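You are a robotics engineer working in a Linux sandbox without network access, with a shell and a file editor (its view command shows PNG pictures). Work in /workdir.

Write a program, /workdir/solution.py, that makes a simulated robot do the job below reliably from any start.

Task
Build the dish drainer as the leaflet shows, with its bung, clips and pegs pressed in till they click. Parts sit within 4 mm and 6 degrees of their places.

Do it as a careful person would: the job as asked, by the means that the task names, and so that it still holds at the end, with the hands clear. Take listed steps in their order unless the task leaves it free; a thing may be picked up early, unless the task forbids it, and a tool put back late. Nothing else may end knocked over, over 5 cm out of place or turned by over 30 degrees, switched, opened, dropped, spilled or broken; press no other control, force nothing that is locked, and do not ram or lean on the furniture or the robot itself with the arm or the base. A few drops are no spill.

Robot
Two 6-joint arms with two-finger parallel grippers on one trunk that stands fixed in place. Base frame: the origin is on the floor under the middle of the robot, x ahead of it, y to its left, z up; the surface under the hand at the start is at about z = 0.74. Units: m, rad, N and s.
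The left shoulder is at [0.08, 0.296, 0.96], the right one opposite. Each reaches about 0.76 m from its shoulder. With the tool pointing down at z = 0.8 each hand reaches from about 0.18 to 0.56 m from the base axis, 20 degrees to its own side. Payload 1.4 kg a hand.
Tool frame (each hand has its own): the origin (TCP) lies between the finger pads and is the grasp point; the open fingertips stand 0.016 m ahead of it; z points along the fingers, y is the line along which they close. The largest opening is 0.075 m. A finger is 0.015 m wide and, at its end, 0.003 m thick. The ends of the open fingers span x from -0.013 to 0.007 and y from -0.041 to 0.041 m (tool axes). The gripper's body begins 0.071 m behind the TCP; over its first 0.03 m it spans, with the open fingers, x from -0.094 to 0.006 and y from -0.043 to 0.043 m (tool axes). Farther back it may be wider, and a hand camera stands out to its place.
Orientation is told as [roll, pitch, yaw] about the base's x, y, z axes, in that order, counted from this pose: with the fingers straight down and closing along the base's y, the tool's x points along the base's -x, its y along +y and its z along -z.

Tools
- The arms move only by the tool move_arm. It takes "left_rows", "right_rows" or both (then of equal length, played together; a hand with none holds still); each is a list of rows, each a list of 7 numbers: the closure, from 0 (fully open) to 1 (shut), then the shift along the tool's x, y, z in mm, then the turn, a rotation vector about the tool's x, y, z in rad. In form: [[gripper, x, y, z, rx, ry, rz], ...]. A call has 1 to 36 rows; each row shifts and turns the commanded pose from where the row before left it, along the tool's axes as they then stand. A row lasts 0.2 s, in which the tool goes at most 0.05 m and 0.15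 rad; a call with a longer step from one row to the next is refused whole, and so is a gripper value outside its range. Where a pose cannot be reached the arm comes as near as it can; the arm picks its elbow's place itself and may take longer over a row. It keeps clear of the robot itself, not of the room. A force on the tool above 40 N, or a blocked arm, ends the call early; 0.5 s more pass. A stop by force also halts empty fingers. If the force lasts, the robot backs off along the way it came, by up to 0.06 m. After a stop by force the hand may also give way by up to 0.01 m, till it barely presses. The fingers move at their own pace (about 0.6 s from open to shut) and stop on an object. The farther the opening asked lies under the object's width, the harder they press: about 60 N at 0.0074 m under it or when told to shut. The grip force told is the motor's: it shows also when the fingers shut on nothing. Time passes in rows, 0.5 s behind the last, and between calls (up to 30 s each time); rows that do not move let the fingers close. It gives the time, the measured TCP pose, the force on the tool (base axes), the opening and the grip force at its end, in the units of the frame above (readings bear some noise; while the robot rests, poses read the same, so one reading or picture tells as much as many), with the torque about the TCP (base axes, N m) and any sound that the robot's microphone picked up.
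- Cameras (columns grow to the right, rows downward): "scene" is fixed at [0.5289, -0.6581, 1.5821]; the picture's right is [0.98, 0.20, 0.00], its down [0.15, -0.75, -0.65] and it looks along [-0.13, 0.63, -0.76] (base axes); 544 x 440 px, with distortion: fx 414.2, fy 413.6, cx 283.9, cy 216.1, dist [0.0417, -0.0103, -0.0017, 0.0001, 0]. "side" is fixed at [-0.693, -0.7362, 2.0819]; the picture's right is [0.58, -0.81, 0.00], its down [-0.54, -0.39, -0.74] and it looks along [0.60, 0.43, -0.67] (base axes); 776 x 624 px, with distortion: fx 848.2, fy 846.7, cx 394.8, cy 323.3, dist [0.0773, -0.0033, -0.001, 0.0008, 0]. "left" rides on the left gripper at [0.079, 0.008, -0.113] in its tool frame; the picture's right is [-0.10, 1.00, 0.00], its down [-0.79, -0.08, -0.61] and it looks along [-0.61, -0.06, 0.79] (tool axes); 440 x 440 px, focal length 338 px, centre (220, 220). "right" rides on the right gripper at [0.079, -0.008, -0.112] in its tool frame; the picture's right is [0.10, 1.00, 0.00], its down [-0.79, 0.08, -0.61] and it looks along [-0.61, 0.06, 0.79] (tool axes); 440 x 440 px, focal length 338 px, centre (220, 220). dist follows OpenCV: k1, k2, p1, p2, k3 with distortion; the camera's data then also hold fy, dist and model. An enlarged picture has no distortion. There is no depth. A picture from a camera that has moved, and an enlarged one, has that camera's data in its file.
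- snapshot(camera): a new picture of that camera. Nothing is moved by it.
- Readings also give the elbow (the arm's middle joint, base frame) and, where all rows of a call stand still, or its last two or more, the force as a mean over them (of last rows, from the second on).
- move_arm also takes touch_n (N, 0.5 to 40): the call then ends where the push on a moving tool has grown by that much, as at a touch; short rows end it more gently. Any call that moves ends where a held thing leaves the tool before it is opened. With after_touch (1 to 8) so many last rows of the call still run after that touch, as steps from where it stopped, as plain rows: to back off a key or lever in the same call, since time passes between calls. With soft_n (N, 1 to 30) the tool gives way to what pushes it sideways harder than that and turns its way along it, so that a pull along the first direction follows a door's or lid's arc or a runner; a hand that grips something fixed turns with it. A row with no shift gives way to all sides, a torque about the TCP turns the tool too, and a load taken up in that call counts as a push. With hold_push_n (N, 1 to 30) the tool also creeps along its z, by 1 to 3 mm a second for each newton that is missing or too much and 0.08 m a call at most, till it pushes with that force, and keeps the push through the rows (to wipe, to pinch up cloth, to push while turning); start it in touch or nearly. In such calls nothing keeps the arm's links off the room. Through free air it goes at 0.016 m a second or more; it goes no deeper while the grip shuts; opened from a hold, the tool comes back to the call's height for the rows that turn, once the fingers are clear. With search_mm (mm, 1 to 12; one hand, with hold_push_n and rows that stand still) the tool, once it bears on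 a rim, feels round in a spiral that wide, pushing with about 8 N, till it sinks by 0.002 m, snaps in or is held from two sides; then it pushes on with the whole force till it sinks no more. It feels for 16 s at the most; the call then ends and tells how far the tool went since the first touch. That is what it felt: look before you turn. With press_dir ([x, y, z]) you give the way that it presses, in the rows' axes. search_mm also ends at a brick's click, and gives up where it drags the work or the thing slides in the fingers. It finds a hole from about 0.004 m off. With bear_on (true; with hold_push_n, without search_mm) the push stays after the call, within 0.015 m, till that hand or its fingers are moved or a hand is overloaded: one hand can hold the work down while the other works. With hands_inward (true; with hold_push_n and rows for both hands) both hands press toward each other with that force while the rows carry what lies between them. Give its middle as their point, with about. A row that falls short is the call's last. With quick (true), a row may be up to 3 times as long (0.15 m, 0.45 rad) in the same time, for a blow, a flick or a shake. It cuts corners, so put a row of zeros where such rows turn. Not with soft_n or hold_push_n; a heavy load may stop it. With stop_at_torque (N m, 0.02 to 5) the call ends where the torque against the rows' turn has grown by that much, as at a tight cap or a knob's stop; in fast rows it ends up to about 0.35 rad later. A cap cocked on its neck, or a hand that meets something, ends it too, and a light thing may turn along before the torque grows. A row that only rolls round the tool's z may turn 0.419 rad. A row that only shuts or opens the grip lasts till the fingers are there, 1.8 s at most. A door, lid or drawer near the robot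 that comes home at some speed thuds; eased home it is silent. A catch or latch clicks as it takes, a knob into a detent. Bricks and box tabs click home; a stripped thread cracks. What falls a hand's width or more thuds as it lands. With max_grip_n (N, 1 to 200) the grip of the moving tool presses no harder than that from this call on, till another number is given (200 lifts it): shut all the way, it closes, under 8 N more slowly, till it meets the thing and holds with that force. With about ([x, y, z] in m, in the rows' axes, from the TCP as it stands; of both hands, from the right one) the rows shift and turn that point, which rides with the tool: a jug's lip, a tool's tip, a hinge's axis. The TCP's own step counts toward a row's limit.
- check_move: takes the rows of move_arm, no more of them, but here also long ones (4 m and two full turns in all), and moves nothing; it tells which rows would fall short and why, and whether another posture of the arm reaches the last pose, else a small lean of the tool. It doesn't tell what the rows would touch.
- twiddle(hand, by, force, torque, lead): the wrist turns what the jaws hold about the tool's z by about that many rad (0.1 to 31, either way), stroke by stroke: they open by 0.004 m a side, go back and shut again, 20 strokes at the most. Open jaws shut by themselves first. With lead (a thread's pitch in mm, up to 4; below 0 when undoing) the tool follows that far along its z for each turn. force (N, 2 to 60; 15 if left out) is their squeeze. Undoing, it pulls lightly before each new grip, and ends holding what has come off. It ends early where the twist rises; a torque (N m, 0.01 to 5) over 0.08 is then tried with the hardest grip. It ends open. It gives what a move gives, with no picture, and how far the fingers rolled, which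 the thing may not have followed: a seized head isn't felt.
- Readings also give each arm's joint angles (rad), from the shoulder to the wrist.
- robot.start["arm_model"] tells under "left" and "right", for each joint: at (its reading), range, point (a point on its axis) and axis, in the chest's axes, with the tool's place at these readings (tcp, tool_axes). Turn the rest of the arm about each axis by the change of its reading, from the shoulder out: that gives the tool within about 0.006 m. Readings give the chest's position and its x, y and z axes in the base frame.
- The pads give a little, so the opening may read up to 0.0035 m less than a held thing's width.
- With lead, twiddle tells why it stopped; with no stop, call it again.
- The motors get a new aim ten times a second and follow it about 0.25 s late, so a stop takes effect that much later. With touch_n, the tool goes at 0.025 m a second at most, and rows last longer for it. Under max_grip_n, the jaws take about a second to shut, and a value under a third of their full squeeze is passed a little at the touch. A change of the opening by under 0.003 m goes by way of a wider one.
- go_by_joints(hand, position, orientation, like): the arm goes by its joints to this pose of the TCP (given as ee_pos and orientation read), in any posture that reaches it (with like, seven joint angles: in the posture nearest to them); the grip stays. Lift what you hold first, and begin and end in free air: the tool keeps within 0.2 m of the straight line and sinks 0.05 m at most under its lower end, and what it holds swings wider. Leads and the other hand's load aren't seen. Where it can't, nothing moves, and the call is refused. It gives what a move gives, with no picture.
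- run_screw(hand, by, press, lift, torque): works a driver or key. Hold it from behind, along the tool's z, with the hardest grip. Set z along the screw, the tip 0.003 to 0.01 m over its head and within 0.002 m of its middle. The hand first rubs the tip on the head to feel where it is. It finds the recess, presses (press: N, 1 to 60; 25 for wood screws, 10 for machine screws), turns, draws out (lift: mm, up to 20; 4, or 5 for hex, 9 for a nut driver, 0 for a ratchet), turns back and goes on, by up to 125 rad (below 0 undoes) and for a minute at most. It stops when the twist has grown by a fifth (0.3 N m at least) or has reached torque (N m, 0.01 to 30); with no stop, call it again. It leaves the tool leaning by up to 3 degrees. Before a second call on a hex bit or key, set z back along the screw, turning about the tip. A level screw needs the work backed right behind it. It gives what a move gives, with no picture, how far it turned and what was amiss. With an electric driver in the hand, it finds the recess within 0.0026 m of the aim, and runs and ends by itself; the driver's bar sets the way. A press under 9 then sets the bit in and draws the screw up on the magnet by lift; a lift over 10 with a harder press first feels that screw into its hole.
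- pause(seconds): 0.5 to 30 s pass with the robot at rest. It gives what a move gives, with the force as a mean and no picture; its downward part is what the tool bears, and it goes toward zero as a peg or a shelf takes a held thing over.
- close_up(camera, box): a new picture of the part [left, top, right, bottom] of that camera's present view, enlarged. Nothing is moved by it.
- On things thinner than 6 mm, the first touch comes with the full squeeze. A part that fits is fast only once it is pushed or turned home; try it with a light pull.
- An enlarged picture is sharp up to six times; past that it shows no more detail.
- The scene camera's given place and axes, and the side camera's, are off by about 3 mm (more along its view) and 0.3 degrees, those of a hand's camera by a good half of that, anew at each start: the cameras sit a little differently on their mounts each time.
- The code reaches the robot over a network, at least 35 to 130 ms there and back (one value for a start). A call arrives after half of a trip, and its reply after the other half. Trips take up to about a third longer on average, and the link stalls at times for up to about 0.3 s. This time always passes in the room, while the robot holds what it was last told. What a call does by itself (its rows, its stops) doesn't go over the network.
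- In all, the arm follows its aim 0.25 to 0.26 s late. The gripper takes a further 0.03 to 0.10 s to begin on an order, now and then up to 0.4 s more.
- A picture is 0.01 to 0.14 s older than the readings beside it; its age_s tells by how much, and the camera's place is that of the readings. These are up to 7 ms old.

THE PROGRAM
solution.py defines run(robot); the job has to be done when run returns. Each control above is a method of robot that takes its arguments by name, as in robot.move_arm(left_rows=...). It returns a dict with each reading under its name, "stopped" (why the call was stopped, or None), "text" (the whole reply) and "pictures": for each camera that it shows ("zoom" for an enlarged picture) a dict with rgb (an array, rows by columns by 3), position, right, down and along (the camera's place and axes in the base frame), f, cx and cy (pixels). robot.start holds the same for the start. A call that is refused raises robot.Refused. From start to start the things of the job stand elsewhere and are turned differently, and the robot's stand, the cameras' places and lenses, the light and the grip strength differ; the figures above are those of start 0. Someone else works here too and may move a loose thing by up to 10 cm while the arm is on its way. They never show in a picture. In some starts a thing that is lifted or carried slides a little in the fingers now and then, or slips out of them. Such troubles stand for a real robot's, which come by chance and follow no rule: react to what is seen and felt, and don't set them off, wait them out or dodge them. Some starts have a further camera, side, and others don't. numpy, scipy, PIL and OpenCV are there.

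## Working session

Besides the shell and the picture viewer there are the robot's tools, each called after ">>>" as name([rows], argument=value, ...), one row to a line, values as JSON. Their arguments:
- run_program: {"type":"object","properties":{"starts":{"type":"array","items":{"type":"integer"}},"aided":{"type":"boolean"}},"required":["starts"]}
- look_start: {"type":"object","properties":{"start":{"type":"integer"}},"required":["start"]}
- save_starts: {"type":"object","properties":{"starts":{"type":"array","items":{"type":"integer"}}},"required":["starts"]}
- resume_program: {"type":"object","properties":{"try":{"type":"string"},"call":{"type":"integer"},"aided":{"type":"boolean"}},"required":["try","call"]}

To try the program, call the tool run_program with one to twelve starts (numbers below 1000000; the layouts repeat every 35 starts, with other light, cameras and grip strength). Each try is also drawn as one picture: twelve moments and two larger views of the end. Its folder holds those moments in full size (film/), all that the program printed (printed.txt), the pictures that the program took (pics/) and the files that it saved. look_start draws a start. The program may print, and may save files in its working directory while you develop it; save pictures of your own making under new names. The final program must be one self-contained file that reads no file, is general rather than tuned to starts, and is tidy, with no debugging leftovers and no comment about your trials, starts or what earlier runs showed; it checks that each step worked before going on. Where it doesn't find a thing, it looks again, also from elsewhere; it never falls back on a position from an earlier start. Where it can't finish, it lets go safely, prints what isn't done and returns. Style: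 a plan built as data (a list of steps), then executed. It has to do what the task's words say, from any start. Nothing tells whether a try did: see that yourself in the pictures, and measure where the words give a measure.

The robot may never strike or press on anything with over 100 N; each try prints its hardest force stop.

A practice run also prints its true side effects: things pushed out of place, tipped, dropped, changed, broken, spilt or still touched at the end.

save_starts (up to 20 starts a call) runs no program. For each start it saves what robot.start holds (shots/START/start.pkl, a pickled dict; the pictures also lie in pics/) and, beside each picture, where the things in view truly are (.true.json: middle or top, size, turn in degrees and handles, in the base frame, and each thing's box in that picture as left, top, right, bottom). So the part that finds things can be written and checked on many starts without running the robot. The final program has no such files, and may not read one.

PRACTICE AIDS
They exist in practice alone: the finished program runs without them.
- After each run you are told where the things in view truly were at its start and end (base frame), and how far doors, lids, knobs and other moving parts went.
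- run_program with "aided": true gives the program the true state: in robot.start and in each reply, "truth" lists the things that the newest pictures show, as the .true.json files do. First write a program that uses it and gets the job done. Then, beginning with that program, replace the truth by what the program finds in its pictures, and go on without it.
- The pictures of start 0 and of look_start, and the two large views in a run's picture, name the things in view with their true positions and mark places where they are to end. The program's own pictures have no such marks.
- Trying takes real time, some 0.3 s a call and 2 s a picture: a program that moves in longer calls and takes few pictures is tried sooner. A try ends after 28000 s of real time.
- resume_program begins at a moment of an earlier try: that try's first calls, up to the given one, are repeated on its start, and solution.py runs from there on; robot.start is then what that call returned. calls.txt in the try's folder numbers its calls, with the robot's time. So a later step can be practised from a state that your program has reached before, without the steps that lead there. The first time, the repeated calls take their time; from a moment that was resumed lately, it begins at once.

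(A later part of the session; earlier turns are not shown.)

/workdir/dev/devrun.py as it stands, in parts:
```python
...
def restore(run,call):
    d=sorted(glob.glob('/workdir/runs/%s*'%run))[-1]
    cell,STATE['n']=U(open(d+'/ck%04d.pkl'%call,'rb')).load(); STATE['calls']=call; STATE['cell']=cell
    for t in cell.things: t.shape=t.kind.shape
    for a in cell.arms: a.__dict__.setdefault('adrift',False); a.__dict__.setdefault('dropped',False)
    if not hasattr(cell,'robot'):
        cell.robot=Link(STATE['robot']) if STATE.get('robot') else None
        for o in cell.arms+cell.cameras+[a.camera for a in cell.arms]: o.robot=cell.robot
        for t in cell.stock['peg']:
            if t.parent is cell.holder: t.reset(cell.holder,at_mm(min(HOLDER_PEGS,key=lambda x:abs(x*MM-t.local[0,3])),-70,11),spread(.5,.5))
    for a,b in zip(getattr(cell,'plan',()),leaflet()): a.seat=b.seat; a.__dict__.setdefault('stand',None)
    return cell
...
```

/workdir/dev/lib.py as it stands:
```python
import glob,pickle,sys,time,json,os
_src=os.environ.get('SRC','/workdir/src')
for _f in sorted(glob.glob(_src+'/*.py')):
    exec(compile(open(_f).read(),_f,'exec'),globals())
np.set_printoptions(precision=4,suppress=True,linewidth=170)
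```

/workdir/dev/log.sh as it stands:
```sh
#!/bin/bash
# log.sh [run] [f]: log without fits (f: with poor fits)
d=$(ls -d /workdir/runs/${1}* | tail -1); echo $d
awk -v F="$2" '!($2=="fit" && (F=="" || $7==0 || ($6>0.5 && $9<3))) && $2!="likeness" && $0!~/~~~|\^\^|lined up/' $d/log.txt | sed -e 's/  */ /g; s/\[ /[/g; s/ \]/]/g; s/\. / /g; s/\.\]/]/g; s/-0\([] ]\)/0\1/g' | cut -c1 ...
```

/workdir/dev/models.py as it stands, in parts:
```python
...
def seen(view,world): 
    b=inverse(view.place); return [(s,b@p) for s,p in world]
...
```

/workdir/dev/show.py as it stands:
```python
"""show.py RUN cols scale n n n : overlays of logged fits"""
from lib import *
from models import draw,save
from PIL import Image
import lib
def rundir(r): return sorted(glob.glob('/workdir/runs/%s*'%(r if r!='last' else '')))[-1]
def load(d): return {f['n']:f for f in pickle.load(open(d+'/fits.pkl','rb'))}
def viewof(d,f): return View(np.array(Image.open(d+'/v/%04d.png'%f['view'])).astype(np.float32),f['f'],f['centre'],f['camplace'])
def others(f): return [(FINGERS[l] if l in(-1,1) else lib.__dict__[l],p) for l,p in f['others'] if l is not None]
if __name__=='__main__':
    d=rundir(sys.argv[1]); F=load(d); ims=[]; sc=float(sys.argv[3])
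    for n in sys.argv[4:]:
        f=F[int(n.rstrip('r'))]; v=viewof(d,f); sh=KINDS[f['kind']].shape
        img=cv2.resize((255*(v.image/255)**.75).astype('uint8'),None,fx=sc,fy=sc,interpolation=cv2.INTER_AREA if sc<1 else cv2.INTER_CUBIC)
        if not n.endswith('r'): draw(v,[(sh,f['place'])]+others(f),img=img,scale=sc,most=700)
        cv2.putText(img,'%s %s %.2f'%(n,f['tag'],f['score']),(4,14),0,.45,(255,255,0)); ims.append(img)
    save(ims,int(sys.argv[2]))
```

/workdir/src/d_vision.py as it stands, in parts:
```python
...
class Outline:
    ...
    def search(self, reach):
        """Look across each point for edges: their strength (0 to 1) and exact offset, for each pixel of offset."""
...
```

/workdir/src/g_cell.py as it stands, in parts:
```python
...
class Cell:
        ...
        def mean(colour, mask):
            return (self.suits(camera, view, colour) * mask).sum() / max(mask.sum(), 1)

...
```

>>> run_program(starts=[1,2,3,4,5,6,7,8,9,10])

```text
start 1: the program ran to its end; ended at 586 s after 491 calls; force stops 0; side effects: none; picture: runs/023_start1/film.png
truly, at the start (base frame, m): rack side middle [0.428, -0.201, 0.808], turned -85.0 degrees; rack side middle [0.433, -0.266, 0.808], turned -85.0 degrees; rack rod middle [0.246, 0.445, 0.761], turned -88.0 degrees; rack rod middle [0.186, 0.411, 0.746], turned -90.0 degrees; rack rod middle [0.326, 0.448, 0.761], turned -88.0 degrees; rack rod middle [0.365, 0.449, 0.761], turned -88.0 degrees; rack rod middle [0.406, 0.451, 0.761], turned -88.0 degrees; rack rod middle [0.446, 0.452, 0.761], turned -88.0 degrees; rack rod middle [0.575, 0.446, 0.75], turned 153.0 degrees; cutlery pot middle [0.256, -0.25, 0.79], turned 167.0 degrees; pot divider middle [0.279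, -0.339, 0.798], turned -85.0 degrees; drain bung middle [0.27, -0.044, 0.752], turned 44.0 degrees; long clip middle [0.202, 0.216, 0.749], turned 156.0 degrees; handle clip middle [0.276, 0.19, 0.765], turned -10.0 degrees; long clip middle [0.245, 0.067, 0.749], turned 11.0 degrees; handle clip middle [0.183, 0.066, 0.765], turned 33.0 degrees
truly, at the end (base frame, m): rack side middle [0.388, 0.008, 0.765], turned 90.0 degrees; rack side middle [0.398, -0.115, 0.755], turned 90.0 degrees; rack rod middle [0.246, 0.445, 0.761], turned -88.0 degrees; rack rod middle [0.186, 0.411, 0.746], turned -90.0 degrees; rack rod middle [0.326, 0.448, 0.761], turned -88.0 degrees; rack rod middle [0.365, 0.449, 0.761], turned -88.0 degrees; rack rod middle [0.406, 0.451, 0.761], turned -88.0 degrees; rack rod middle [0.446, 0.452, 0.761], turned -88.0 degrees; rack rod middle [0.575, 0.446, 0.75], turned 153.0 degrees; cutlery pot middle [0.256, -0.25, 0.79], turned 166.0 degrees; pot divider middle [0.279, -0.339, 0.798], turned -85.0 degrees; drain bung middle [0.365, 0.085, 0.758], turned 74.0 degrees; long clip middle [0.202, 0.216, 0.749], turned 156.0 degrees; handle clip middle [0.276, 0.19, 0.765], turned -10.0 degrees; long clip middle [0.245, 0.067, 0.749], turned 11.0 degrees; handle clip middle [0.183, 0.066, 0.765], turned 33.0 degrees

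start 2: the program ran to its end; ended at 1509 s after 1080 calls; force stops 0; side effects: none; picture: runs/023_start2/film.png
truly, at the start (base frame, m): rack side middle [0.479, -0.203, 0.808], turned -91.0 degrees; rack side middle [0.478, -0.268, 0.808], turned -91.0 degrees; rack rod middle [0.275, 0.415, 0.761], turned -90.0 degrees; rack rod middle [0.23, 0.48, 0.746], turned 93.0 degrees; rack rod middle [0.355, 0.415, 0.761], turned -90.0 degrees; rack rod middle [0.576, 0.406, 0.746], turned -88.0 degrees; rack rod middle [0.435, 0.415, 0.761], turned -90.0 degrees; rack rod middle [0.475, 0.415, 0.761], turned -90.0 degrees; rack rod middle [0.515, 0.415, 0.761], turned -90.0 degrees; cutlery pot middle [0.304, -0.413, 0.787], turned 23.0 degrees; pot divider middle [0.317, -0.325, 0.798], turned -91.0 degrees; drain bung middle [0.294, -0.079, 0.752], turned -88.0 degrees; long clip middle [0.225, 0.161, 0.749], turned -14.0 degrees; handle clip middle [0.298, 0.253, 0.765], turned 46.0 degrees; long clip middle [0.288, 0.045, 0.749], turned -166.0 degrees; handle clip middle [0.301, 0.148, 0.765], turned 101.0 degrees
truly, at the end (base frame, m): rack side middle [0.461, -0.02, 0.805], turned -90.0 degrees; rack side middle [0.461, 0.19, 0.805], turned -90.0 degrees; rack rod middle [0.436, 0.086, 0.787], turned 90.0 degrees; rack rod middle [0.528, 0.077, 0.862], turned -83.0 degrees; rack rod middle [0.462, 0.086, 0.787], turned 90.0 degrees; rack rod middle [0.576, 0.406, 0.746], turned -88.0 degrees; rack rod middle [0.411, 0.086, 0.787], turned 90.0 degrees; rack rod middle [0.385, 0.086, 0.787], turned 90.0 degrees; rack rod middle [0.396, 0.416, 0.761], turned -90.0 degrees; cutlery pot middle [0.304, -0.413, 0.787], turned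 23.0 degrees; pot divider middle [0.317, -0.325, 0.798], turned -91.0 degrees; drain bung middle [0.416, 0.085, 0.758], turned -57.0 degrees; long clip middle [0.423, 0.19, 0.795], turned 90.0 degrees; handle clip middle [0.298, 0.253, 0.765], turned 46.0 degrees; long clip middle [0.423, -0.02, 0.795], turned 90.0 degrees; handle clip middle [0.301, 0.148, 0.765], turned 101.0 degrees

start 3: the program ran to its end; ended at 87 s after 69 calls; force stops 0; side effects: none; picture: runs/023_start3/film.png
truly, at the start (base frame, m): rack side middle [0.54, -0.215, 0.808], turned -90.0 degrees; rack side middle [0.54, -0.28, 0.808], turned -90.0 degrees; rack rod middle [0.48, 0.402, 0.761], turned -94.0 degrees; rack rod middle [0.52, 0.4, 0.761], turned -94.0 degrees; rack rod middle [0.56, 0.397, 0.761], turned -94.0 degrees; rack rod middle [0.599, 0.394, 0.761], turned -94.0 degrees; rack rod middle [0.375, 0.373, 0.746], turned 87.0 degrees; rack rod middle [0.68, 0.388, 0.761], turned -94.0 degrees; rack rod middle [0.72, 0.385, 0.761], turned -94.0 degrees; cutlery pot middle [0.362, -0.468, 0.782], turned 21.0 degrees; pot divider middle [0.38, -0.34, 0.798], turned -90.0 degrees; drain bung middle [0.691, -0.279, 0.752], turned -23.0 degrees; long clip middle [0.341, 0.121, 0.749], turned 11.0 degrees; handle clip middle [0.399, 0.096, 0.765], turned 2.0 degrees; long clip middle [0.412, -0.094, 0.749], turned 179.0 degrees; handle clip middle [0.383, 0.002, 0.765], turned 124.0 degrees
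truly, at the end (base frame, m): rack side middle [0.54, -0.215, 0.808], turned -90.0 degrees; rack side middle [0.54, -0.28, 0.808], turned -90.0 degrees; rack rod middle [0.48, 0.402, 0.761], turned -94.0 degrees; rack rod middle [0.52, 0.4, 0.761], turned -94.0 degrees; rack rod middle [0.56, 0.397, 0.761], turned -94.0 degrees; rack rod middle [0.599, 0.394, 0.761], turned -94.0 degrees; rack rod middle [0.375, 0.373, 0.746], turned 87.0 degrees; rack rod middle [0.68, 0.388, 0.761], turned -94.0 degrees; rack rod middle [0.72, 0.385, 0.761], turned -94.0 degrees; cutlery pot middle [0.362, -0.468, 0.782], turned 21.0 degrees; pot divider middle [0.38, -0.34, 0.798], turned -90.0 degrees; drain bung middle [0.691, -0.279, 0.752], turned -23.0 degrees; long clip middle [0.341, 0.121, 0.749], turned 11.0 degrees; handle clip middle [0.399, 0.096, 0.765], turned 2.0 degrees; long clip middle [0.412, -0.094, 0.749], turned 179.0 degrees; handle clip middle [0.383, 0.002, 0.765], turned 124.0 degrees

start 4: the program ran to its end; ended at 928 s after 612 calls; force stops 0; side effects: none; picture: runs/023_start4/film.png
truly, at the start (base frame, m): rack side middle [0.39, -0.115, 0.808], turned -90.0 degrees; rack side middle [0.39, -0.18, 0.808], turned -90.0 degrees; rack rod middle [0.199, 0.486, 0.761], turned -86.0 degrees; rack rod middle [0.239, 0.489, 0.761], turned -86.0 degrees; rack rod middle [0.279, 0.492, 0.761], turned -86.0 degrees; rack rod middle [0.318, 0.495, 0.761], turned -86.0 degrees; rack rod middle [0.359, 0.498, 0.761], turned -86.0 degrees; rack rod middle [0.399, 0.501, 0.761], turned -86.0 degrees; rack rod middle [0.515, 0.546, 0.75], turned 56.0 degrees; cutlery pot middle [0.605, -0.199, 0.782], turned 13.0 degrees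; pot divider middle [0.23, -0.24, 0.798], turned -90.0 degrees; drain bung middle [0.26, 0.172, 0.752], turned 45.0 degrees; long clip middle [0.246, 0.269, 0.749], turned 174.0 degrees; handle clip middle [0.19, 0.191, 0.765], turned 18.0 degrees; long clip middle [0.231, 0.054, 0.749], turned 18.0 degrees; handle clip middle [0.2, -0.056, 0.765], turned -97.0 degrees
truly, at the end (base frame, m): rack side middle [0.41, 0.24, 0.805], turned -90.0 degrees; rack side middle [0.41, 0.031, 0.805], turned -90.0 degrees; rack rod middle [0.411, 0.134, 0.787], turned 90.0 degrees; rack rod middle [0.384, 0.135, 0.787], turned 90.0 degrees; rack rod middle [0.358, 0.137, 0.787], turned 90.0 degrees; rack rod middle [0.332, 0.135, 0.787], turned 90.0 degrees; rack rod middle [0.487, 0.134, 0.857], turned 90.0 degrees; rack rod middle [0.463, 0.135, 0.857], turned 90.0 degrees; rack rod middle [0.439, 0.135, 0.857], turned -90.0 degrees; cutlery pot middle [0.605, -0.199, 0.782], turned 13.0 degrees; pot divider middle [0.23, -0.24, 0.798], turned -90.0 degrees; drain bung middle [0.365, 0.135, 0.758], turned -24.0 degrees; long clip middle [0.372, 0.031, 0.795], turned 90.0 degrees; handle clip middle [0.19, 0.191, 0.765], turned 18.0 degrees; long clip middle [0.372, 0.24, 0.795], turned 90.0 degrees; handle clip middle [0.2, -0.056, 0.765], turned -97.0 degrees

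start 5: the program ran to its end; ended at 938 s after 616 calls; force stops 0; side effects: none; picture: runs/023_start5/film.png
truly, at the start (base frame, m): rack side middle [0.475, -0.194, 0.808], turned -89.0 degrees; rack side middle [0.477, -0.259, 0.808], turned -89.0 degrees; rack rod middle [0.33, 0.357, 0.761], turned -82.0 degrees; rack rod middle [0.257, 0.429, 0.746], turned 87.0 degrees; rack rod middle [0.409, 0.368, 0.761], turned -82.0 degrees; rack rod middle [0.448, 0.373, 0.761], turned -82.0 degrees; rack rod middle [0.489, 0.379, 0.761], turned -82.0 degrees; rack rod middle [0.528, 0.384, 0.761], turned -82.0 degrees; rack rod middle [0.682, 0.396, 0.746], turned -58.0 degrees; cutlery pot middle [0.379, -0.441, 0.782], turned -95.0 degrees; pot divider middle [0.318, -0.324, 0.798], turned -89.0 degrees; drain bung middle [0.338, -0.026, 0.752], turned -51.0 degrees; long clip middle [0.263, 0.198, 0.749], turned 8.0 degrees; handle clip middle [0.325, -0.134, 0.765], turned 96.0 degrees; long clip middle [0.29, 0.056, 0.749], turned -7.0 degrees; handle clip middle [0.356, 0.073, 0.765], turned 21.0 degrees
truly, at the end (base frame, m): rack side middle [0.509, -0.07, 0.805], turned -90.0 degrees; rack side middle [0.51, 0.14, 0.805], turned -90.0 degrees; rack rod middle [0.51, 0.035, 0.787], turned 90.0 degrees; rack rod middle [0.257, 0.429, 0.746], turned 87.0 degrees; rack rod middle [0.484, 0.035, 0.787], turned 90.0 degrees; rack rod middle [0.458, 0.035, 0.787], turned 90.0 degrees; rack rod middle [0.432, 0.035, 0.787], turned 90.0 degrees; rack rod middle [0.588, 0.034, 0.857], turned 90.0 degrees; rack rod middle [0.682, 0.396, 0.746], turned -58.0 degrees; cutlery pot middle [0.379, -0.441, 0.782], turned -95.0 degrees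; pot divider middle [0.318, -0.324, 0.798], turned -88.0 degrees; drain bung middle [0.465, 0.035, 0.758], turned -29.0 degrees; long clip middle [0.472, 0.14, 0.795], turned 90.0 degrees; handle clip middle [0.325, -0.134, 0.765], turned 96.0 degrees; long clip middle [0.471, -0.07, 0.795], turned -90.0 degrees; handle clip middle [0.356, 0.073, 0.765], turned 21.0 degrees

start 6: the program ran to its end; ended at 941 s after 896 calls; force stops 0; side effects: none; picture: runs/023_start6/film.png
truly, at the start (base frame, m): rack side middle [0.39, -0.215, 0.808], turned -90.0 degrees; rack side middle [0.39, -0.28, 0.808], turned -90.0 degrees; rack rod middle [0.238, 0.386, 0.761], turned -97.0 degrees; rack rod middle [0.187, 0.447, 0.746], turned -89.0 degrees; rack rod middle [0.317, 0.376, 0.761], turned -97.0 degrees; rack rod middle [0.367, 0.448, 0.761], turned -101.0 degrees; rack rod middle [0.396, 0.365, 0.761], turned -97.0 degrees; rack rod middle [0.436, 0.36, 0.761], turned -97.0 degrees; rack rod middle [0.557, 0.397, 0.75], turned 53.0 degrees; cutlery pot middle [0.351, -0.47, 0.782], turned 117.0 degrees; pot divider middle [0.23, -0.34, 0.798], turned -90.0 degrees; drain bung middle [0.258, -0.151, 0.752], turned -161.0 degrees; long clip middle [0.243, 0.185, 0.749], turned -16.0 degrees; handle clip middle [0.241, -0.038, 0.765], turned -3.0 degrees; long clip middle [0.191, -0.099, 0.749], turned -21.0 degrees; handle clip middle [0.254, 0.068, 0.765], turned 153.0 degrees
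truly, at the end (base frame, m): rack side middle [0.409, -0.07, 0.805], turned -90.0 degrees; rack side middle [0.409, 0.14, 0.805], turned -90.0 degrees; rack rod middle [0.238, 0.386, 0.761], turned -97.0 degrees; rack rod middle [0.187, 0.447, 0.746], turned -89.0 degrees; rack rod middle [0.317, 0.376, 0.761], turned -97.0 degrees; rack rod middle [0.367, 0.448, 0.761], turned -101.0 degrees; rack rod middle [0.396, 0.365, 0.761], turned -97.0 degrees; rack rod middle [0.436, 0.36, 0.761], turned -97.0 degrees; rack rod middle [0.558, 0.396, 0.75], turned 53.0 degrees; cutlery pot middle [0.351, -0.47, 0.782], turned 117.0 degrees; pot divider middle [0.231, -0.34, 0.798], turned -89.0 degrees; drain bung middle [0.365, 0.035, 0.758], turned -57.0 degrees; long clip middle [0.243, 0.185, 0.749], turned -16.0 degrees; handle clip middle [0.241, -0.038, 0.765], turned -3.0 degrees; long clip middle [0.191, -0.099, 0.749], turned -21.0 degrees; handle clip middle [0.254, 0.068, 0.765], turned 153.0 degrees

start 7: the program ran to its end; ended at 983 s after 629 calls; force stops 0; side effects: none; picture: runs/023_start7/film.png
truly, at the start (base frame, m): rack side middle [0.506, -0.131, 0.808], turned -93.0 degrees; rack side middle [0.502, -0.196, 0.808], turned -93.0 degrees; rack rod middle [0.366, 0.5, 0.761], turned -95.0 degrees; rack rod middle [0.406, 0.496, 0.761], turned -95.0 degrees; rack rod middle [0.446, 0.492, 0.761], turned -95.0 degrees; rack rod middle [0.485, 0.489, 0.761], turned -95.0 degrees; rack rod middle [0.526, 0.485, 0.761], turned -95.0 degrees; rack rod middle [0.566, 0.482, 0.761], turned -95.0 degrees; rack rod middle [0.605, 0.478, 0.761], turned -95.0 degrees; cutlery pot middle [0.581, -0.327, 0.786], turned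 -96.0 degrees; pot divider middle [0.339, -0.247, 0.798], turned -93.0 degrees; drain bung middle [0.263, -0.09, 0.752], turned -90.0 degrees; long clip middle [0.301, 0.276, 0.749], turned -6.0 degrees; handle clip middle [0.358, 0.28, 0.765], turned -31.0 degrees; long clip middle [0.328, 0.12, 0.749], turned -43.0 degrees; handle clip middle [0.312, -0.034, 0.765], turned -16.0 degrees
truly, at the end (base frame, m): rack side middle [0.51, 0.24, 0.805], turned -90.0 degrees; rack side middle [0.509, 0.03, 0.805], turned -90.0 degrees; rack rod middle [0.511, 0.135, 0.787], turned 90.0 degrees; rack rod middle [0.484, 0.134, 0.787], turned 90.0 degrees; rack rod middle [0.458, 0.134, 0.787], turned 90.0 degrees; rack rod middle [0.433, 0.135, 0.787], turned 90.0 degrees; rack rod middle [0.587, 0.135, 0.857], turned 90.0 degrees; rack rod middle [0.563, 0.135, 0.857], turned 90.0 degrees; rack rod middle [0.539, 0.135, 0.857], turned 90.0 degrees; cutlery pot middle [0.51, 0.28, 0.787], turned 90.0 degrees; pot divider middle [0.337, -0.246, 0.798], turned -93.0 degrees; drain bung middle [0.465, 0.135, 0.758], turned 143.0 degrees; long clip middle [0.472, 0.24, 0.795], turned -90.0 degrees; handle clip middle [0.563, 0.029, 0.881], turned -90.0 degrees; long clip middle [0.471, 0.03, 0.795], turned -90.0 degrees; handle clip middle [0.564, 0.241, 0.881], turned 90.0 degrees

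start 8: the program ran to its end; ended at 93 s after 78 calls; force stops 0; side effects: none; picture: runs/023_start8/film.png
truly, at the start (base frame, m): rack side middle [0.519, -0.27, 0.808], turned -91.0 degrees; rack side middle [0.518, -0.335, 0.808], turned -91.0 degrees; rack rod middle [0.326, 0.325, 0.746], turned -89.0 degrees; rack rod middle [0.435, 0.297, 0.761], turned -77.0 degrees; rack rod middle [0.474, 0.306, 0.761], turned -77.0 degrees; rack rod middle [0.511, 0.315, 0.761], turned -77.0 degrees; rack rod middle [0.552, 0.324, 0.761], turned -77.0 degrees; rack rod middle [0.59, 0.333, 0.761], turned -77.0 degrees; rack rod middle [0.629, 0.342, 0.761], turned -77.0 degrees; cutlery pot middle [0.73, -0.479, 0.782], turned 17.0 degrees; pot divider middle [0.357, -0.391, 0.798], turned -91.0 degrees; drain bung middle [0.687, -0.27, 0.752], turned 88.0 degrees; long clip middle [0.374, 0.035, 0.749], turned 63.0 degrees; handle clip middle [0.355, -0.066, 0.765], turned -47.0 degrees; long clip middle [0.519, -0.22, 0.749], turned 90.0 degrees; handle clip middle [0.413, -0.119, 0.765], turned -179.0 degrees
truly, at the end (base frame, m): rack side middle [0.519, -0.27, 0.808], turned -91.0 degrees; rack side middle [0.518, -0.335, 0.808], turned -91.0 degrees; rack rod middle [0.326, 0.325, 0.746], turned -89.0 degrees; rack rod middle [0.435, 0.297, 0.761], turned -77.0 degrees; rack rod middle [0.474, 0.306, 0.761], turned -77.0 degrees; rack rod middle [0.511, 0.315, 0.761], turned -77.0 degrees; rack rod middle [0.552, 0.324, 0.761], turned -77.0 degrees; rack rod middle [0.59, 0.333, 0.761], turned -77.0 degrees; rack rod middle [0.629, 0.342, 0.761], turned -77.0 degrees; cutlery pot middle [0.73, -0.479, 0.782], turned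 17.0 degrees; pot divider middle [0.357, -0.391, 0.798], turned -91.0 degrees; drain bung middle [0.687, -0.27, 0.752], turned 88.0 degrees; long clip middle [0.374, 0.035, 0.749], turned 63.0 degrees; handle clip middle [0.355, -0.066, 0.765], turned -47.0 degrees; long clip middle [0.519, -0.22, 0.749], turned 90.0 degrees; handle clip middle [0.413, -0.119, 0.765], turned -179.0 degrees

start 9: the program ran to its end; ended at 1025 s after 783 calls; force stops 0; side effects: none; picture: runs/023_start9/film.png
truly, at the start (base frame, m): rack side middle [0.452, -0.149, 0.808], turned -91.0 degrees; rack side middle [0.45, -0.214, 0.808], turned -91.0 degrees; rack rod middle [0.35, 0.444, 0.761], turned -85.0 degrees; rack rod middle [0.39, 0.448, 0.761], turned -85.0 degrees; rack rod middle [0.43, 0.451, 0.761], turned -85.0 degrees; rack rod middle [0.469, 0.455, 0.761], turned -85.0 degrees; rack rod middle [0.242, 0.498, 0.746], turned 88.0 degrees; rack rod middle [0.55, 0.462, 0.761], turned -85.0 degrees; rack rod middle [0.637, 0.532, 0.75], turned -121.0 degrees; cutlery pot middle [0.522, -0.414, 0.782], turned -117.0 degrees; pot divider middle [0.289, -0.27, 0.798], turned -91.0 degrees; drain bung middle [0.26, 0.095, 0.752], turned 90.0 degrees; long clip middle [0.254, 0.197, 0.749], turned 0.0 degrees; handle clip middle [0.295, 0.305, 0.765], turned -3.0 degrees; long clip middle [0.265, 0.01, 0.749], turned 35.0 degrees; handle clip middle [0.311, 0.212, 0.765], turned -157.0 degrees
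truly, at the end (base frame, m): rack side middle [0.459, 0.19, 0.805], turned -90.0 degrees; rack side middle [0.46, -0.02, 0.805], turned -90.0 degrees; rack rod middle [0.46, 0.085, 0.787], turned 90.0 degrees; rack rod middle [0.434, 0.085, 0.787], turned 90.0 degrees; rack rod middle [0.408, 0.085, 0.787], turned 90.0 degrees; rack rod middle [0.383, 0.085, 0.787], turned 90.0 degrees; rack rod middle [0.242, 0.498, 0.746], turned 88.0 degrees; rack rod middle [0.537, 0.084, 0.857], turned 90.0 degrees; rack rod middle [0.637, 0.532, 0.75], turned -121.0 degrees; cutlery pot middle [0.522, -0.414, 0.782], turned -117.0 degrees; pot divider middle [0.288, -0.269, 0.798], turned -91.0 degrees; drain bung middle [0.415, 0.085, 0.758], turned -52.0 degrees; long clip middle [0.421, 0.19, 0.795], turned 90.0 degrees; handle clip middle [0.295, 0.305, 0.765], turned -3.0 degrees; long clip middle [0.422, -0.02, 0.795], turned -90.0 degrees; handle clip middle [0.311, 0.212, 0.765], turned -157.0 degrees

start 10: the program ran to its end; ended at 292 s after 195 calls; force stops 0; side effects: none; picture: runs/023_start10/film.png
truly, at the start (base frame, m): rack side middle [0.549, -0.333, 0.808], turned -106.0 degrees; rack side middle [0.531, -0.395, 0.808], turned -106.0 degrees; rack rod middle [0.282, 0.306, 0.746], turned 105.0 degrees; rack rod middle [0.417, 0.314, 0.761], turned -91.0 degrees; rack rod middle [0.457, 0.313, 0.761], turned -91.0 degrees; rack rod middle [0.495, 0.312, 0.761], turned -91.0 degrees; rack rod middle [0.537, 0.311, 0.761], turned -91.0 degrees; rack rod middle [0.577, 0.31, 0.761], turned -91.0 degrees; rack rod middle [0.617, 0.31, 0.761], turned -91.0 degrees; cutlery pot middle [0.374, -0.335, 0.79], turned 76.0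 degrees; pot divider middle [0.361, -0.41, 0.798], turned -106.0 degrees; drain bung middle [0.288, -0.124, 0.752], turned -124.0 degrees; long clip middle [0.307, 0.098, 0.749], turned -122.0 degrees; handle clip middle [0.281, -0.005, 0.765], turned 112.0 degrees; long clip middle [0.345, -0.146, 0.749], turned 171.0 degrees; handle clip middle [0.358, -0.024, 0.765], turned 33.0 degrees
truly, at the end (base frame, m): rack side middle [0.505, -0.116, 0.804], turned -90.0 degrees; rack side middle [0.51, 0.09, 0.805], turned -90.0 degrees; rack rod middle [0.282, 0.306, 0.746], turned 105.0 degrees; rack rod middle [0.417, 0.314, 0.761], turned -91.0 degrees; rack rod middle [0.457, 0.313, 0.761], turned -91.0 degrees; rack rod middle [0.495, 0.312, 0.761], turned -91.0 degrees; rack rod middle [0.537, 0.311, 0.761], turned -91.0 degrees; rack rod middle [0.577, 0.31, 0.761], turned -91.0 degrees; rack rod middle [0.617, 0.31, 0.761], turned -91.0 degrees; cutlery pot middle [0.374, -0.335, 0.79], turned 76.0 degrees; pot divider middle [0.361, -0.41, 0.798], turned -106.0 degrees; drain bung middle [0.465, -0.015, 0.758], turned -87.0 degrees; long clip middle [0.307, 0.098, 0.749], turned -122.0 degrees; handle clip middle [0.281, -0.005, 0.765], turned 112.0 degrees; long clip middle [0.345, -0.146, 0.749], turned 171.0 degrees; handle clip middle [0.358, -0.024, 0.765], turned 33.0 degrees
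```

```bash
cd /workdir && cat > dev/sum.sh <<'E'
#!/bin/bash
# sum.sh RUN: troubles and sounds per start
for d in $(ls -d /workdir/runs/${1}_* | sort -V); do echo "## ${d##*_} $(tail -1 $d/log.txt)"
grep -a "TROUBLE\|GAVE\|missing\|Error\|>>" $d/log.txt | grep -v "heard: snap'\]$\|missing \[\]" | sed -e 's/   >> //; s/TROUBLE/T:/' | awk '{k=$0; sub(/^[^ ]* /,"",k); if(seen[k]++<1) print}' | cut -c1-${2:-150}; done
E
chmod +x dev/sum.sh; dev/sum.sh 023 190
```

```text
## start1 [491] real time 1247 cpu 144
[99] missing ['long_clip1', 'rod6']
[158] T: the side is not in its seat
[193] missing ['side1', 'long_clip1', 'rod6']
[304] missing ['side0', 'side1', 'long_clip1', 'rod6']
[304] T: no side is within reach
[490] GAVE UP no side is within reach
## start2 [1080] real time 3032 cpu 257
[401] T: the rod is not in its seat
[450] missing ['rod5']
[521] T: the rod does not go in
[1062] GAVE UP the rod does not go in
## start3 [69] real time 250 cpu 41
[69] T: no bung is within reach
[69] GAVE UP no bung is within reach
## start4 [612] real time 1686 cpu 163
[88] missing ['rod6']
[394] T: no rod is within reach
[556] T: the handle clip is not where it was
[611] GAVE UP the handle clip is not where it was
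## start5 [616] real time 1658 cpu 166
[75] missing ['rod6']
[303] T: the long clip is not where it was
[396] T: no rod is within reach
[615] GAVE UP no rod is within reach
## start6 [896] real time 2079 cpu 352
[135] missing ['cradle0', 'rod0', 'rod1', 'rod2', 'rod3', 'rod4', 'rod5', 'rod6']
[271] T: no rod is within reach
[469] missing ['cradle0', 'rod6']
[472] T: the rod is not where it was
[550] missing ['cradle0', 'rod5', 'rod6']
[556] T: the rod is not between the fingers
[764] missing ['cradle0', 'rod3', 'rod5', 'rod6']
[895] GAVE UP the rod is not between the fingers
## start7 [629] real time 1893 cpu 124
[628] T: no divider is within reach
[629] GAVE UP no divider is within reach
## start8 [78] real time 272 cpu 48
[78] T: no bung is within reach
[78] GAVE UP no bung is within reach
## start9 [783] real time 1990 cpu 259
[97] missing ['rod5', 'rod6']
[396] T: no rod is within reach
[782] missing ['rod6']
[782] GAVE UP no rod is within reach
## start10 [195] real time 608 cpu 62
[154] T: the side is not in its seat
[162] T: the side is not where it was
[194] GAVE UP the side is not where it was
```

```bash
cd /workdir && dev/log.sh 023_start1/ f | awk -F'[][]' '$2>=122 && $2<=160' | sed -e 's/ F \[.*//' | head -40; dev/log.sh 023_start10 f | awk -F'[][]' '$2>=122 && $2<=163' | sed -e 's/ F \[.*//' | head -40
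```

```text
[124] fit 103 right side0 0.49 500 sur 0.5 [0.4 -0.2 -0.4] [-0.3 -0.3 -0.2]
[127] at grip [3.3 0 1.5] [-0.6 0.4 -0.8]
[129] fit 107 right side0 0.61 500 sur 3.4 [0.2 -0.2 0.2] [-0.1 0.2 1.3]
[129] at grip [1.2 -0.5 0.7] [-0.2 0.1 0]
[130] closed gap 7.2 56.6 [0.4 0 -0.2] [-0.3 0.1 -0.1]
[132] in hand [-0.6 -0.1 0.3] [-1.7 -0.3 -0.5] gap 7.2
[135] fit 113 scene side0 0.37 500 sur 1.2 [-0.1 -0.2 0.2] [0.1 0 0.2]
[138] fit 119 scene side0 0.66 500 sur 4.3 [0.6 -0.8 -2.3] [-0.8 0.4 0.2]
[138] line up [-1.8 -1.8 24.4] [-1 0.5 0.1]
[140] fit 121 right side0 0.49 378 sur 1.8 [-0.3 0.4 0] [0.1 0.3 0]
[141] fit 124 scene side0 0.63 500 sur 4.2 [1.3 -0.5 -2.3] [-0.3 0 0.1]
[141] line up [1.6 -2.3 25.5] [-0.4 0.2 0]
[143] fit 126 right side0 0.28 344 sur 1.0 [-0.2 0 0.5] [0 0.1 -0.1]
[144] fit 129 scene side0 0.64 500 sur 3.1 [0.2 -1.2 -1.1] [-0.9 0.1 0.2]
[144] line up [-2.8 -3 27] [-3.1 1 0.4]
[146] fit 131 right side0 0.38 327 sur 5.0 [0.1 -1.7 0.8] [-0.2 -0.4 -0.2]
[146] fit 132 right side0 0.64 500 sur 5.4 [-3.5 13.4 -5.5] [13.3 1.1 1.7]
[147] line up [-1.9 13.3 24.8] [12.2 0.3 1]
[149] down [-7.2 18.3 -3.9] [12.7 1.6 0.3]
[153] fit 136 right side0 0.81 490 sur 7.8 [-4.5 18.8 -0.1] [14.6 0.1 -0.2]
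[154] fit 138 scene side0 0.31 271 sur 1.9 [1.9 0.6 0.4] [-1 -2.7 -1.6]
[154] fit 139 scene side0 0.48 457 sur 1.1 [-5.8 -7.9 6.7] [-4.3 -0.4 -0.3]
[154] left [-6 -7.7 6.3] [-4.2 -0.3 -0.3]
[154] TROUBLE the side is not in its seat
[154] CHECKPOINT trouble
[156] fit 141 scene side0 0.31 500 sur 3.2 [-0.6 -2.2 0.1] [1.4 -0.5 0.2]
[156] fit 142 scene side0 0.60 500 sur 3.1 [-0.4 -0.6 0.1] [3 -0.1 0]
[159] missing []
[159] CHECKPOINT done
[159] ===== side0 right cost 1.0 [30 0 75] lean 20 
[162] fit 146 right side0 0.37 500 sur 1.4 [-0.2 -1.4 0.3] [-0.2 -1.3 -0.3]
[162] fit 147 right side0 0.27 500 sur 2.2 [-5.5 -14.7 -9.9] [-1.7 3 -0.3]
[162] TROUBLE the side is not where it was
[162] CHECKPOINT troubleawk: fatal: cannot open file `/workdir/runs/023_start1/v/log.txt' for reading: No such file or directory
```

```bash
cd /workdir && sed -i 's#d=$(ls -d /workdir/runs/${1}\* | tail -1); echo $d#d=/workdir/runs/$1; [ -n "$1" -a -d "$d" ] || d=$(ls -d /workdir/runs/${1}* | tail -1)#' dev/log.sh && sed -i "s#^def rundir(r): return #def rundir(r): return '/workdir/runs/'+r if r and os.path.isdir('/workdir/runs/'+r) else #" dev/show.py && sed -i "s#    d=sorted(glob.glob('/workdir/runs/%s\*'%run))\[-1\]#    d='/workdir/runs/'+run if os.path.isdir('/workdir/runs/'+run) else sorted(glob.glob('/workdir/runs/%s*'%run))[-1]#" dev/devrun.py && cat > dev/lg.sh <<'E'
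#!/bin/bash
# lg.sh RUN from to [f|a]
if [ "$4" = a ]; then sed -e 's/  */ /g; s/\[ /[/g; s/ \]/]/g; s/\. / /g; s/\.\]/]/g' /workdir/runs/$1/log.txt; else /workdir/dev/log.sh $1 $4; fi | awk -F'[][]' -v a=$2 -v b=$3 '$2>=a && $2<=b' | grep -v "CHECKPOINT" | sed -e 's/ F \[.*//'
E
chmod +x dev/lg.sh; dev/lg.sh 023_start1 122 158 f; grep -a "=====" runs/023_start10/log.txt | head -3;  python dev/show.py 023_start10 4 0.7 119 121 126 131 132 129 136 139 >/dev/null
```

```text
[124] left [0.1 -0.1 0.8] [0 0.1 0]
[124] ===== side1 right cost 4.2 [30 0 75] lean 20 relay
[131] at grip [-0.1 -0.4 -0.2] [0.1 0.1 0.2]
[132] closed gap 7.3 54.1 [-0.6 -0.2 -1.1] [0 -0.1 -0.2]
[134] in hand [0.9 0 1.2] [-1.1 -0.1 0.1] gap 7.3
[141] line up [-0.5 4.5 25.7] [8 0.4 0]
[143] fit 104 right side1 0.62 500 sur 3.6 [-3 -5 -1.1] [-6.2 2.3 0.7]
[144] fit 106 scene side1 0.42 500 sur 0.4 [-0.2 0 0] [0 0.2 0]
[144] line up [-0.1 5 26.2] [6.8 0.6 -0.4]
[147] fit 112 scene side1 0.30 500 sur 1.7 [-0.6 0.2 -0.2] [-0.1 -0.1 -0.2]
[147] line up [0.4 4.7 26.1] [4.9 -0.1 0.2]
[149] fit 115 right side1 0.50 333 sur 2.3 [0.5 2.2 2] [0.7 -0.1 0]
[149] fit 116 right side1 0.50 374 sur 2.1 [0.3 2.1 0.9] [-2.9 2.5 -0.4]
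[150] fit 118 scene side1 0.56 500 sur 6.1 [0.6 0.3 -4.5] [0.3 0.2 -0.5]
[150] line up [-0.5 1.6 27.4] [0.3 0.3 0.1]
[152] down [-6.5 -3.1 -2.1] [-0.8 0.9 0.4]
[156] fit 121 right side1 0.21 500 sur 2.2 [3.9 -1.2 0.7] [-2.1 -0.4 1.4]
[156] fit 122 right side1 0.30 500 sur 3.1 [-2.9 10.2 -3.2] [-0.4 5.2 3.1]
[157] fit 124 scene side1 0.39 407 sur 2.5 [-4.7 4.3 -1.1] [2.7 1.2 -0.6]
[157] fit 125 scene side1 0.46 500 sur 2.1 [-4.2 8.8 0.3] [7 0.7 -0.6]
[158] fit 126 side tray0 0.48 489 sur 0.7 [-0.1 -0.1 0.2] [0 -0.1 0]
[158] fit 127 side side1 0.26 500 sur 3.5 [-4.8 -2.7 -2.6] [-0.8 -1.1 -0.4]
[158] fit 128 side side1 0.40 500 sur 4.4 [-1.9 -10.4 -4.9] [-12.2 -4.6 -2.6]
[158] left [0 0 0] [0 0 0]
[158] TROUBLE the side is not in its seat
[66] ===== bung0 right cost 1.2 [ 0.  0. 20.] lean 0 
[88] ===== side1 right cost 4.2 [30.  0. 94.] lean 49 
[121] ===== side0 right cost 1.1 [30.  0. 75.] lean 19 
```

View /workdir/pics/m.png

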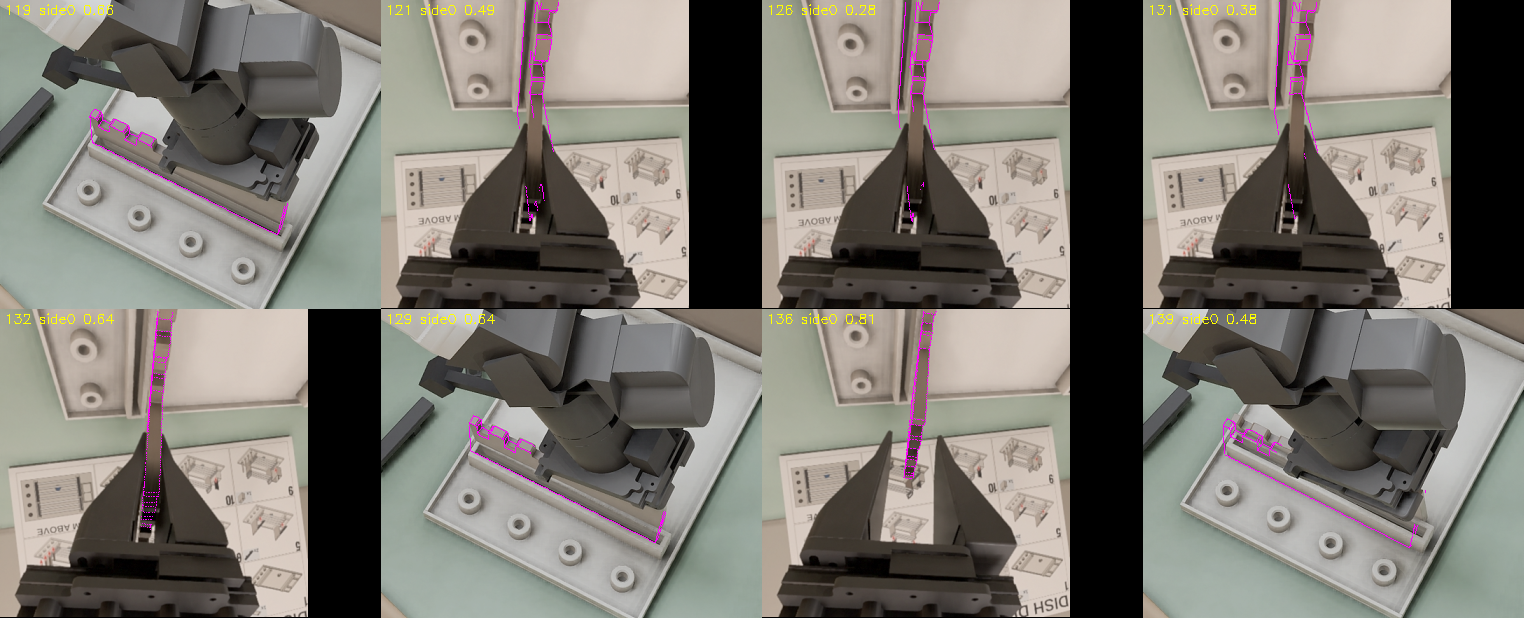

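```bash
cd /workdir && dev/lg.sh 023_start10 130 141 a; python dev/show.py 023_start10 4 0.7 109 111 114 116 >/dev/null
```

```text
[130] closed gap 7.2 56.6 [0.4 -0 -0.2] [-0.3 0.1 -0.1]
[132] fit 108 right side0 0.57 500 sur 1.8 [-0.6 -1.4 0.2] [-1.4 0.3 -1.1]
[132] fit 109 right side0 0.55 500 sur 2.8 [-0.2 -1.4 0.2] [-1.4 -0.2 -1.2]
[132] in hand [-0.6 -0.1 0.3] [-1.7 -0.3 -0.5] gap 7.2
[134] fit 110 right tray0 0.81 500 sur 0.3 [0.3 0.3 0.1] [0 -0.1 0]
[134] fit 111 right side0 0.65 500 sur 1.0 [0 0.4 -0] [0.4 0 0]
[135] fit 112 scene tray0 0.76 500 sur 1.0 [0.1 -0.1 0.1] [0 0 0]
[135] fit 113 scene side0 0.37 500 sur 1.2 [-0.1 -0.2 0.2] [0.1 -0 0.2]
[135] fit 114 scene side0 0.69 500 sur 2.8 [1.7 -7.7 4.2] [-7.2 -1.6 -0.3]
[137] fit 115 right tray0 0.70 500 sur 0.8 [-0.6 0.6 -0.6] [0 0 0.1]
[137] fit 116 right side0 0.51 397 sur 2.2 [-2.4 1.5 -1.2] [-0 0.4 -0]
[137] fit 117 right side0 0.53 416 sur 1.1 [-6.1 1 2.1] [0.3 2 0.3]
[138] fit 118 scene tray0 0.75 500 sur 0.8 [0.1 -0 0.1] [-0 0 0]
[138] fit 119 scene side0 0.66 500 sur 4.3 [0.6 -0.8 -2.3] [-0.8 0.4 0.2]
[138] line up [-1.8 -1.8 24.4] [-1 0.5 0.1]
[140] fit 120 right tray0 0.68 500 sur 0.8 [-0.1 0.5 -0.4] [0 -0 0.1]
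[140] fit 121 right side0 0.49 378 sur 1.8 [-0.3 0.4 0] [0.1 0.3 0]
[140] fit 122 right side0 0.52 411 sur 0.5 [-1.9 0.4 1.5] [0.7 1 -0]
[141] fit 123 scene tray0 0.74 500 sur 0.7 [0 -0 0.1] [-0 0 0]
[141] fit 124 scene side0 0.63 500 sur 4.2 [1.3 -0.5 -2.3] [-0.3 0 0.1]
[141] line up [1.6 -2.3 25.5] [-0.4 0.2 0]
```

View /workdir/pics/m.png

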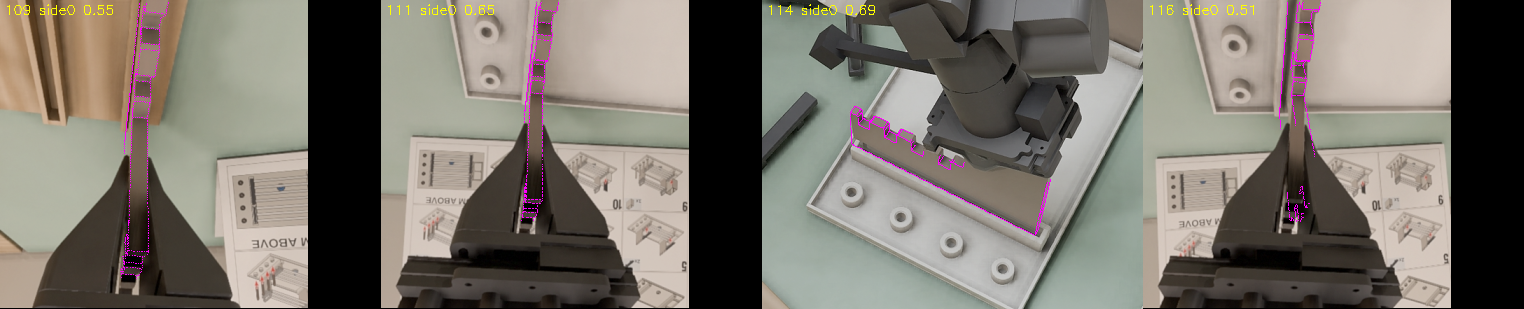

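```bash
cd /workdir && python dev/show.py 023_start10 3 1.15 111r 111 113 >/dev/null
```

```text
(no output)
```

View /workdir/pics/m.png

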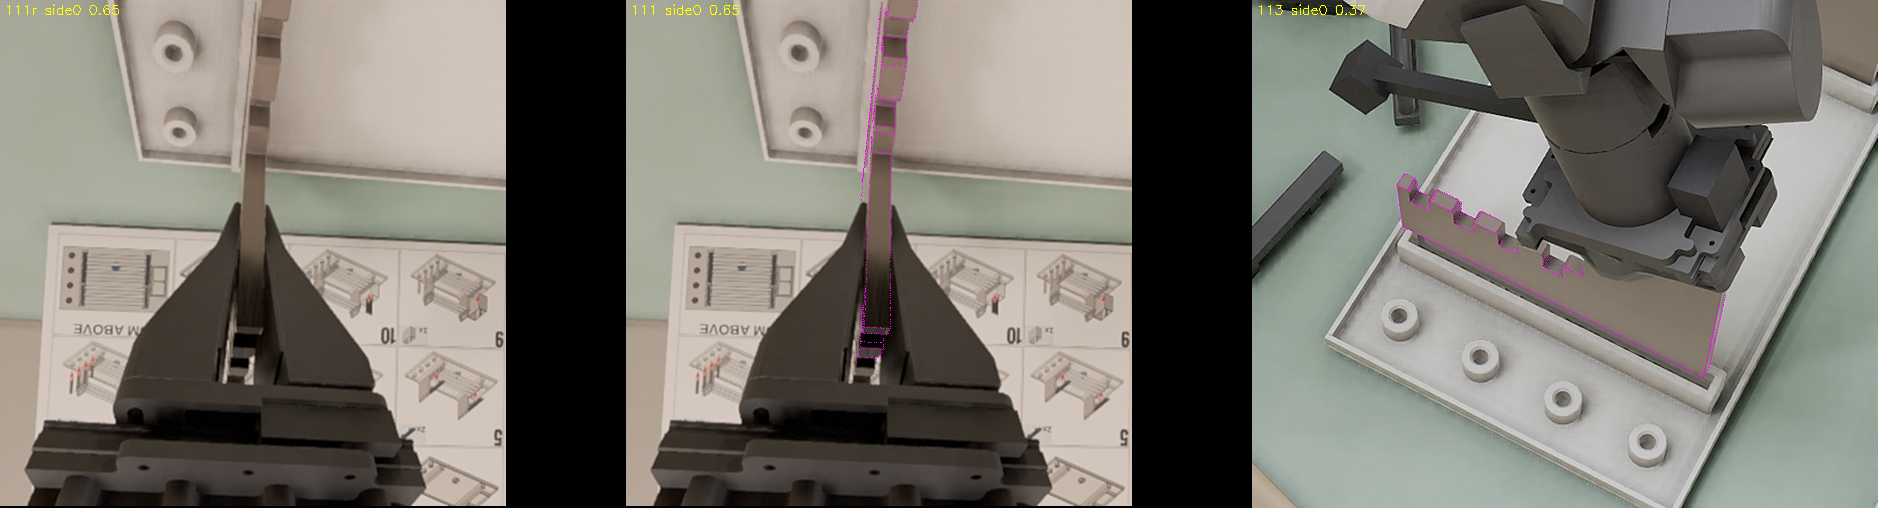

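```bash
cd /workdir && python - <<'E'
import re,glob,numpy as np,collections
np.set_printoptions(precision=1,suppress=True,linewidth=150)
D=collections.defaultdict(list)
for f in glob.glob('runs/02[13]*/log.txt'):
    k=None;sc=0
    for l in open(f):
        m=re.search(r'===== ([a-z_]+)',l)
        if m: k=m[1]
        m=re.search(r'fit \d+ \w+ \w+ ([\d.]+)',l)
        if m: sc=float(m[1])
        if 'in hand' in l: D[k].append([float(x) for x in re.findall(r'-?\d+\.\d*',l.split('in hand')[1])]+[sc])
for k,v in D.items():
    v=np.array(v); print(k,len(v),'mean',v.mean(0)[:7],'sd',v.std(0)[:7],'score %.2f..%.2f'%(np.percentile(v[:,7],10),np.median(v[:,7])))
E
dev/lg.sh 023_start2 378 401 f;  dev/lg.sh 023_start2 495 521 f | grep -v "fit" | head -30
```

```text
bung 8 mean [ 0.5  0.   0.8 -0.1  0.3  0.  10.6] sd [0.8 0.1 0.6 0.1 0.2 0.  0.1] score 0.76..0.81
side 17 mean [ 0.4 -0.1  0.6 -0.4 -0.1  0.   7.4] sd [1.  0.2 0.9 1.1 0.7 0.4 0.2] score 0.54..0.63
rod 34 mean [-0.1 -0.   1.  -0.  -0.2 -0.1  8.8] sd [0.5 0.  0.8 0.  0.2 0.2 0.2] score 0.54..0.62
long_clip 10 mean [ 0.2 -0.   0.3 -0.1  0.3 -0.  13.8] sd [0.7 0.1 1.1 0.2 0.2 0.1 0.1] score 0.78..0.82
handle_clip 4 mean [ 0.5  0.1  0.4 -0.2  0.3 -0.2 13.8] sd [0.5 0.1 0.7 0.3 0.3 0.3 0.1] score 0.68..0.74
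peg 8 mean [-0.3 -0.   0.8 -0.  -0.   0.  10.6] sd [0.9 0.  1.  0.2 0.2 0.1 0.1] score 0.62..0.72
pot 3 mean [ 0.3  0.   0.7 -0.   0.2  0.1 30.9] sd [ 0.7  0.   1.2  0.   0.2  0.3 20.2] score 0.56..0.70
divider 3 mean [ 0.6 -0.2 -1.2 -0.1  0.   0.   1.9] sd [0.8 0.1 0.3 0.3 0.  0.  0. ] score 0.70..0.80
[378] in hand [1.3 0.1 0] [0 -0.3 0] gap 8.5
[384] fit 387 left rod5 0.61 328 sur 3.1 [0.3 0.1 10.5] [5.4 0 0.1]
[385] line up [2.8 -0.2 20.6] [-0.2 0 -0.6]
[387] fit 396 left rod5 0.56 246 sur 4.0 [0.4 -7.3 15.5] [-2.8 0.1 0.2]
[388] fit 400 scene rod5 0.69 373 sur 4.2 [0.4 2.8 -1.5] [0 0.1 0.1]
[388] line up [1.8 2.5 18.5] [0.2 0.2 0.2]
[390] fit 405 left rod5 0.53 339 sur 3.3 [0.3 0.1 11.8] [5.3 0 -0.1]
[391] line up [1.5 1.5 18.5] [-0.1 0.1 0]
[394] line up [0.1 0.6 19.4] [-0.1 0.1 -0.1]
[396] down [-0.3 3.3 0.9] [1.4 -0.2 0]
[400] fit 423 left rod5 0.59 500 sur 3.5 [2.2 -4.8 3] [3.8 0.3 -0.9]
[401] left [0.4 -1.1 4.3] [2.5 0 0]
[401] TROUBLE the rod is not in its seat
[495] down [1.7 -4.4 15.7] [0.1 -1.2 0.6]
[502] line up [-0.5 0.3 18.3] [1.2 0.2 -0.1]
[504] down [-0.1 -3.2 14.1] [0.9 -0.9 0]
[511] line up [3.4 1.8 19.2] [-0.2 -0.6 0.2]
[514] line up [-1.6 0.7 19.5] [1.3 0.2 -0.2]
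[517] line up [-0.4 0.6 19] [1.1 0.1 0.6]
[519] down [-0.7 -4.2 14] [0.2 -0.3 0.2]
[521] TROUBLE the rod does not go in
```

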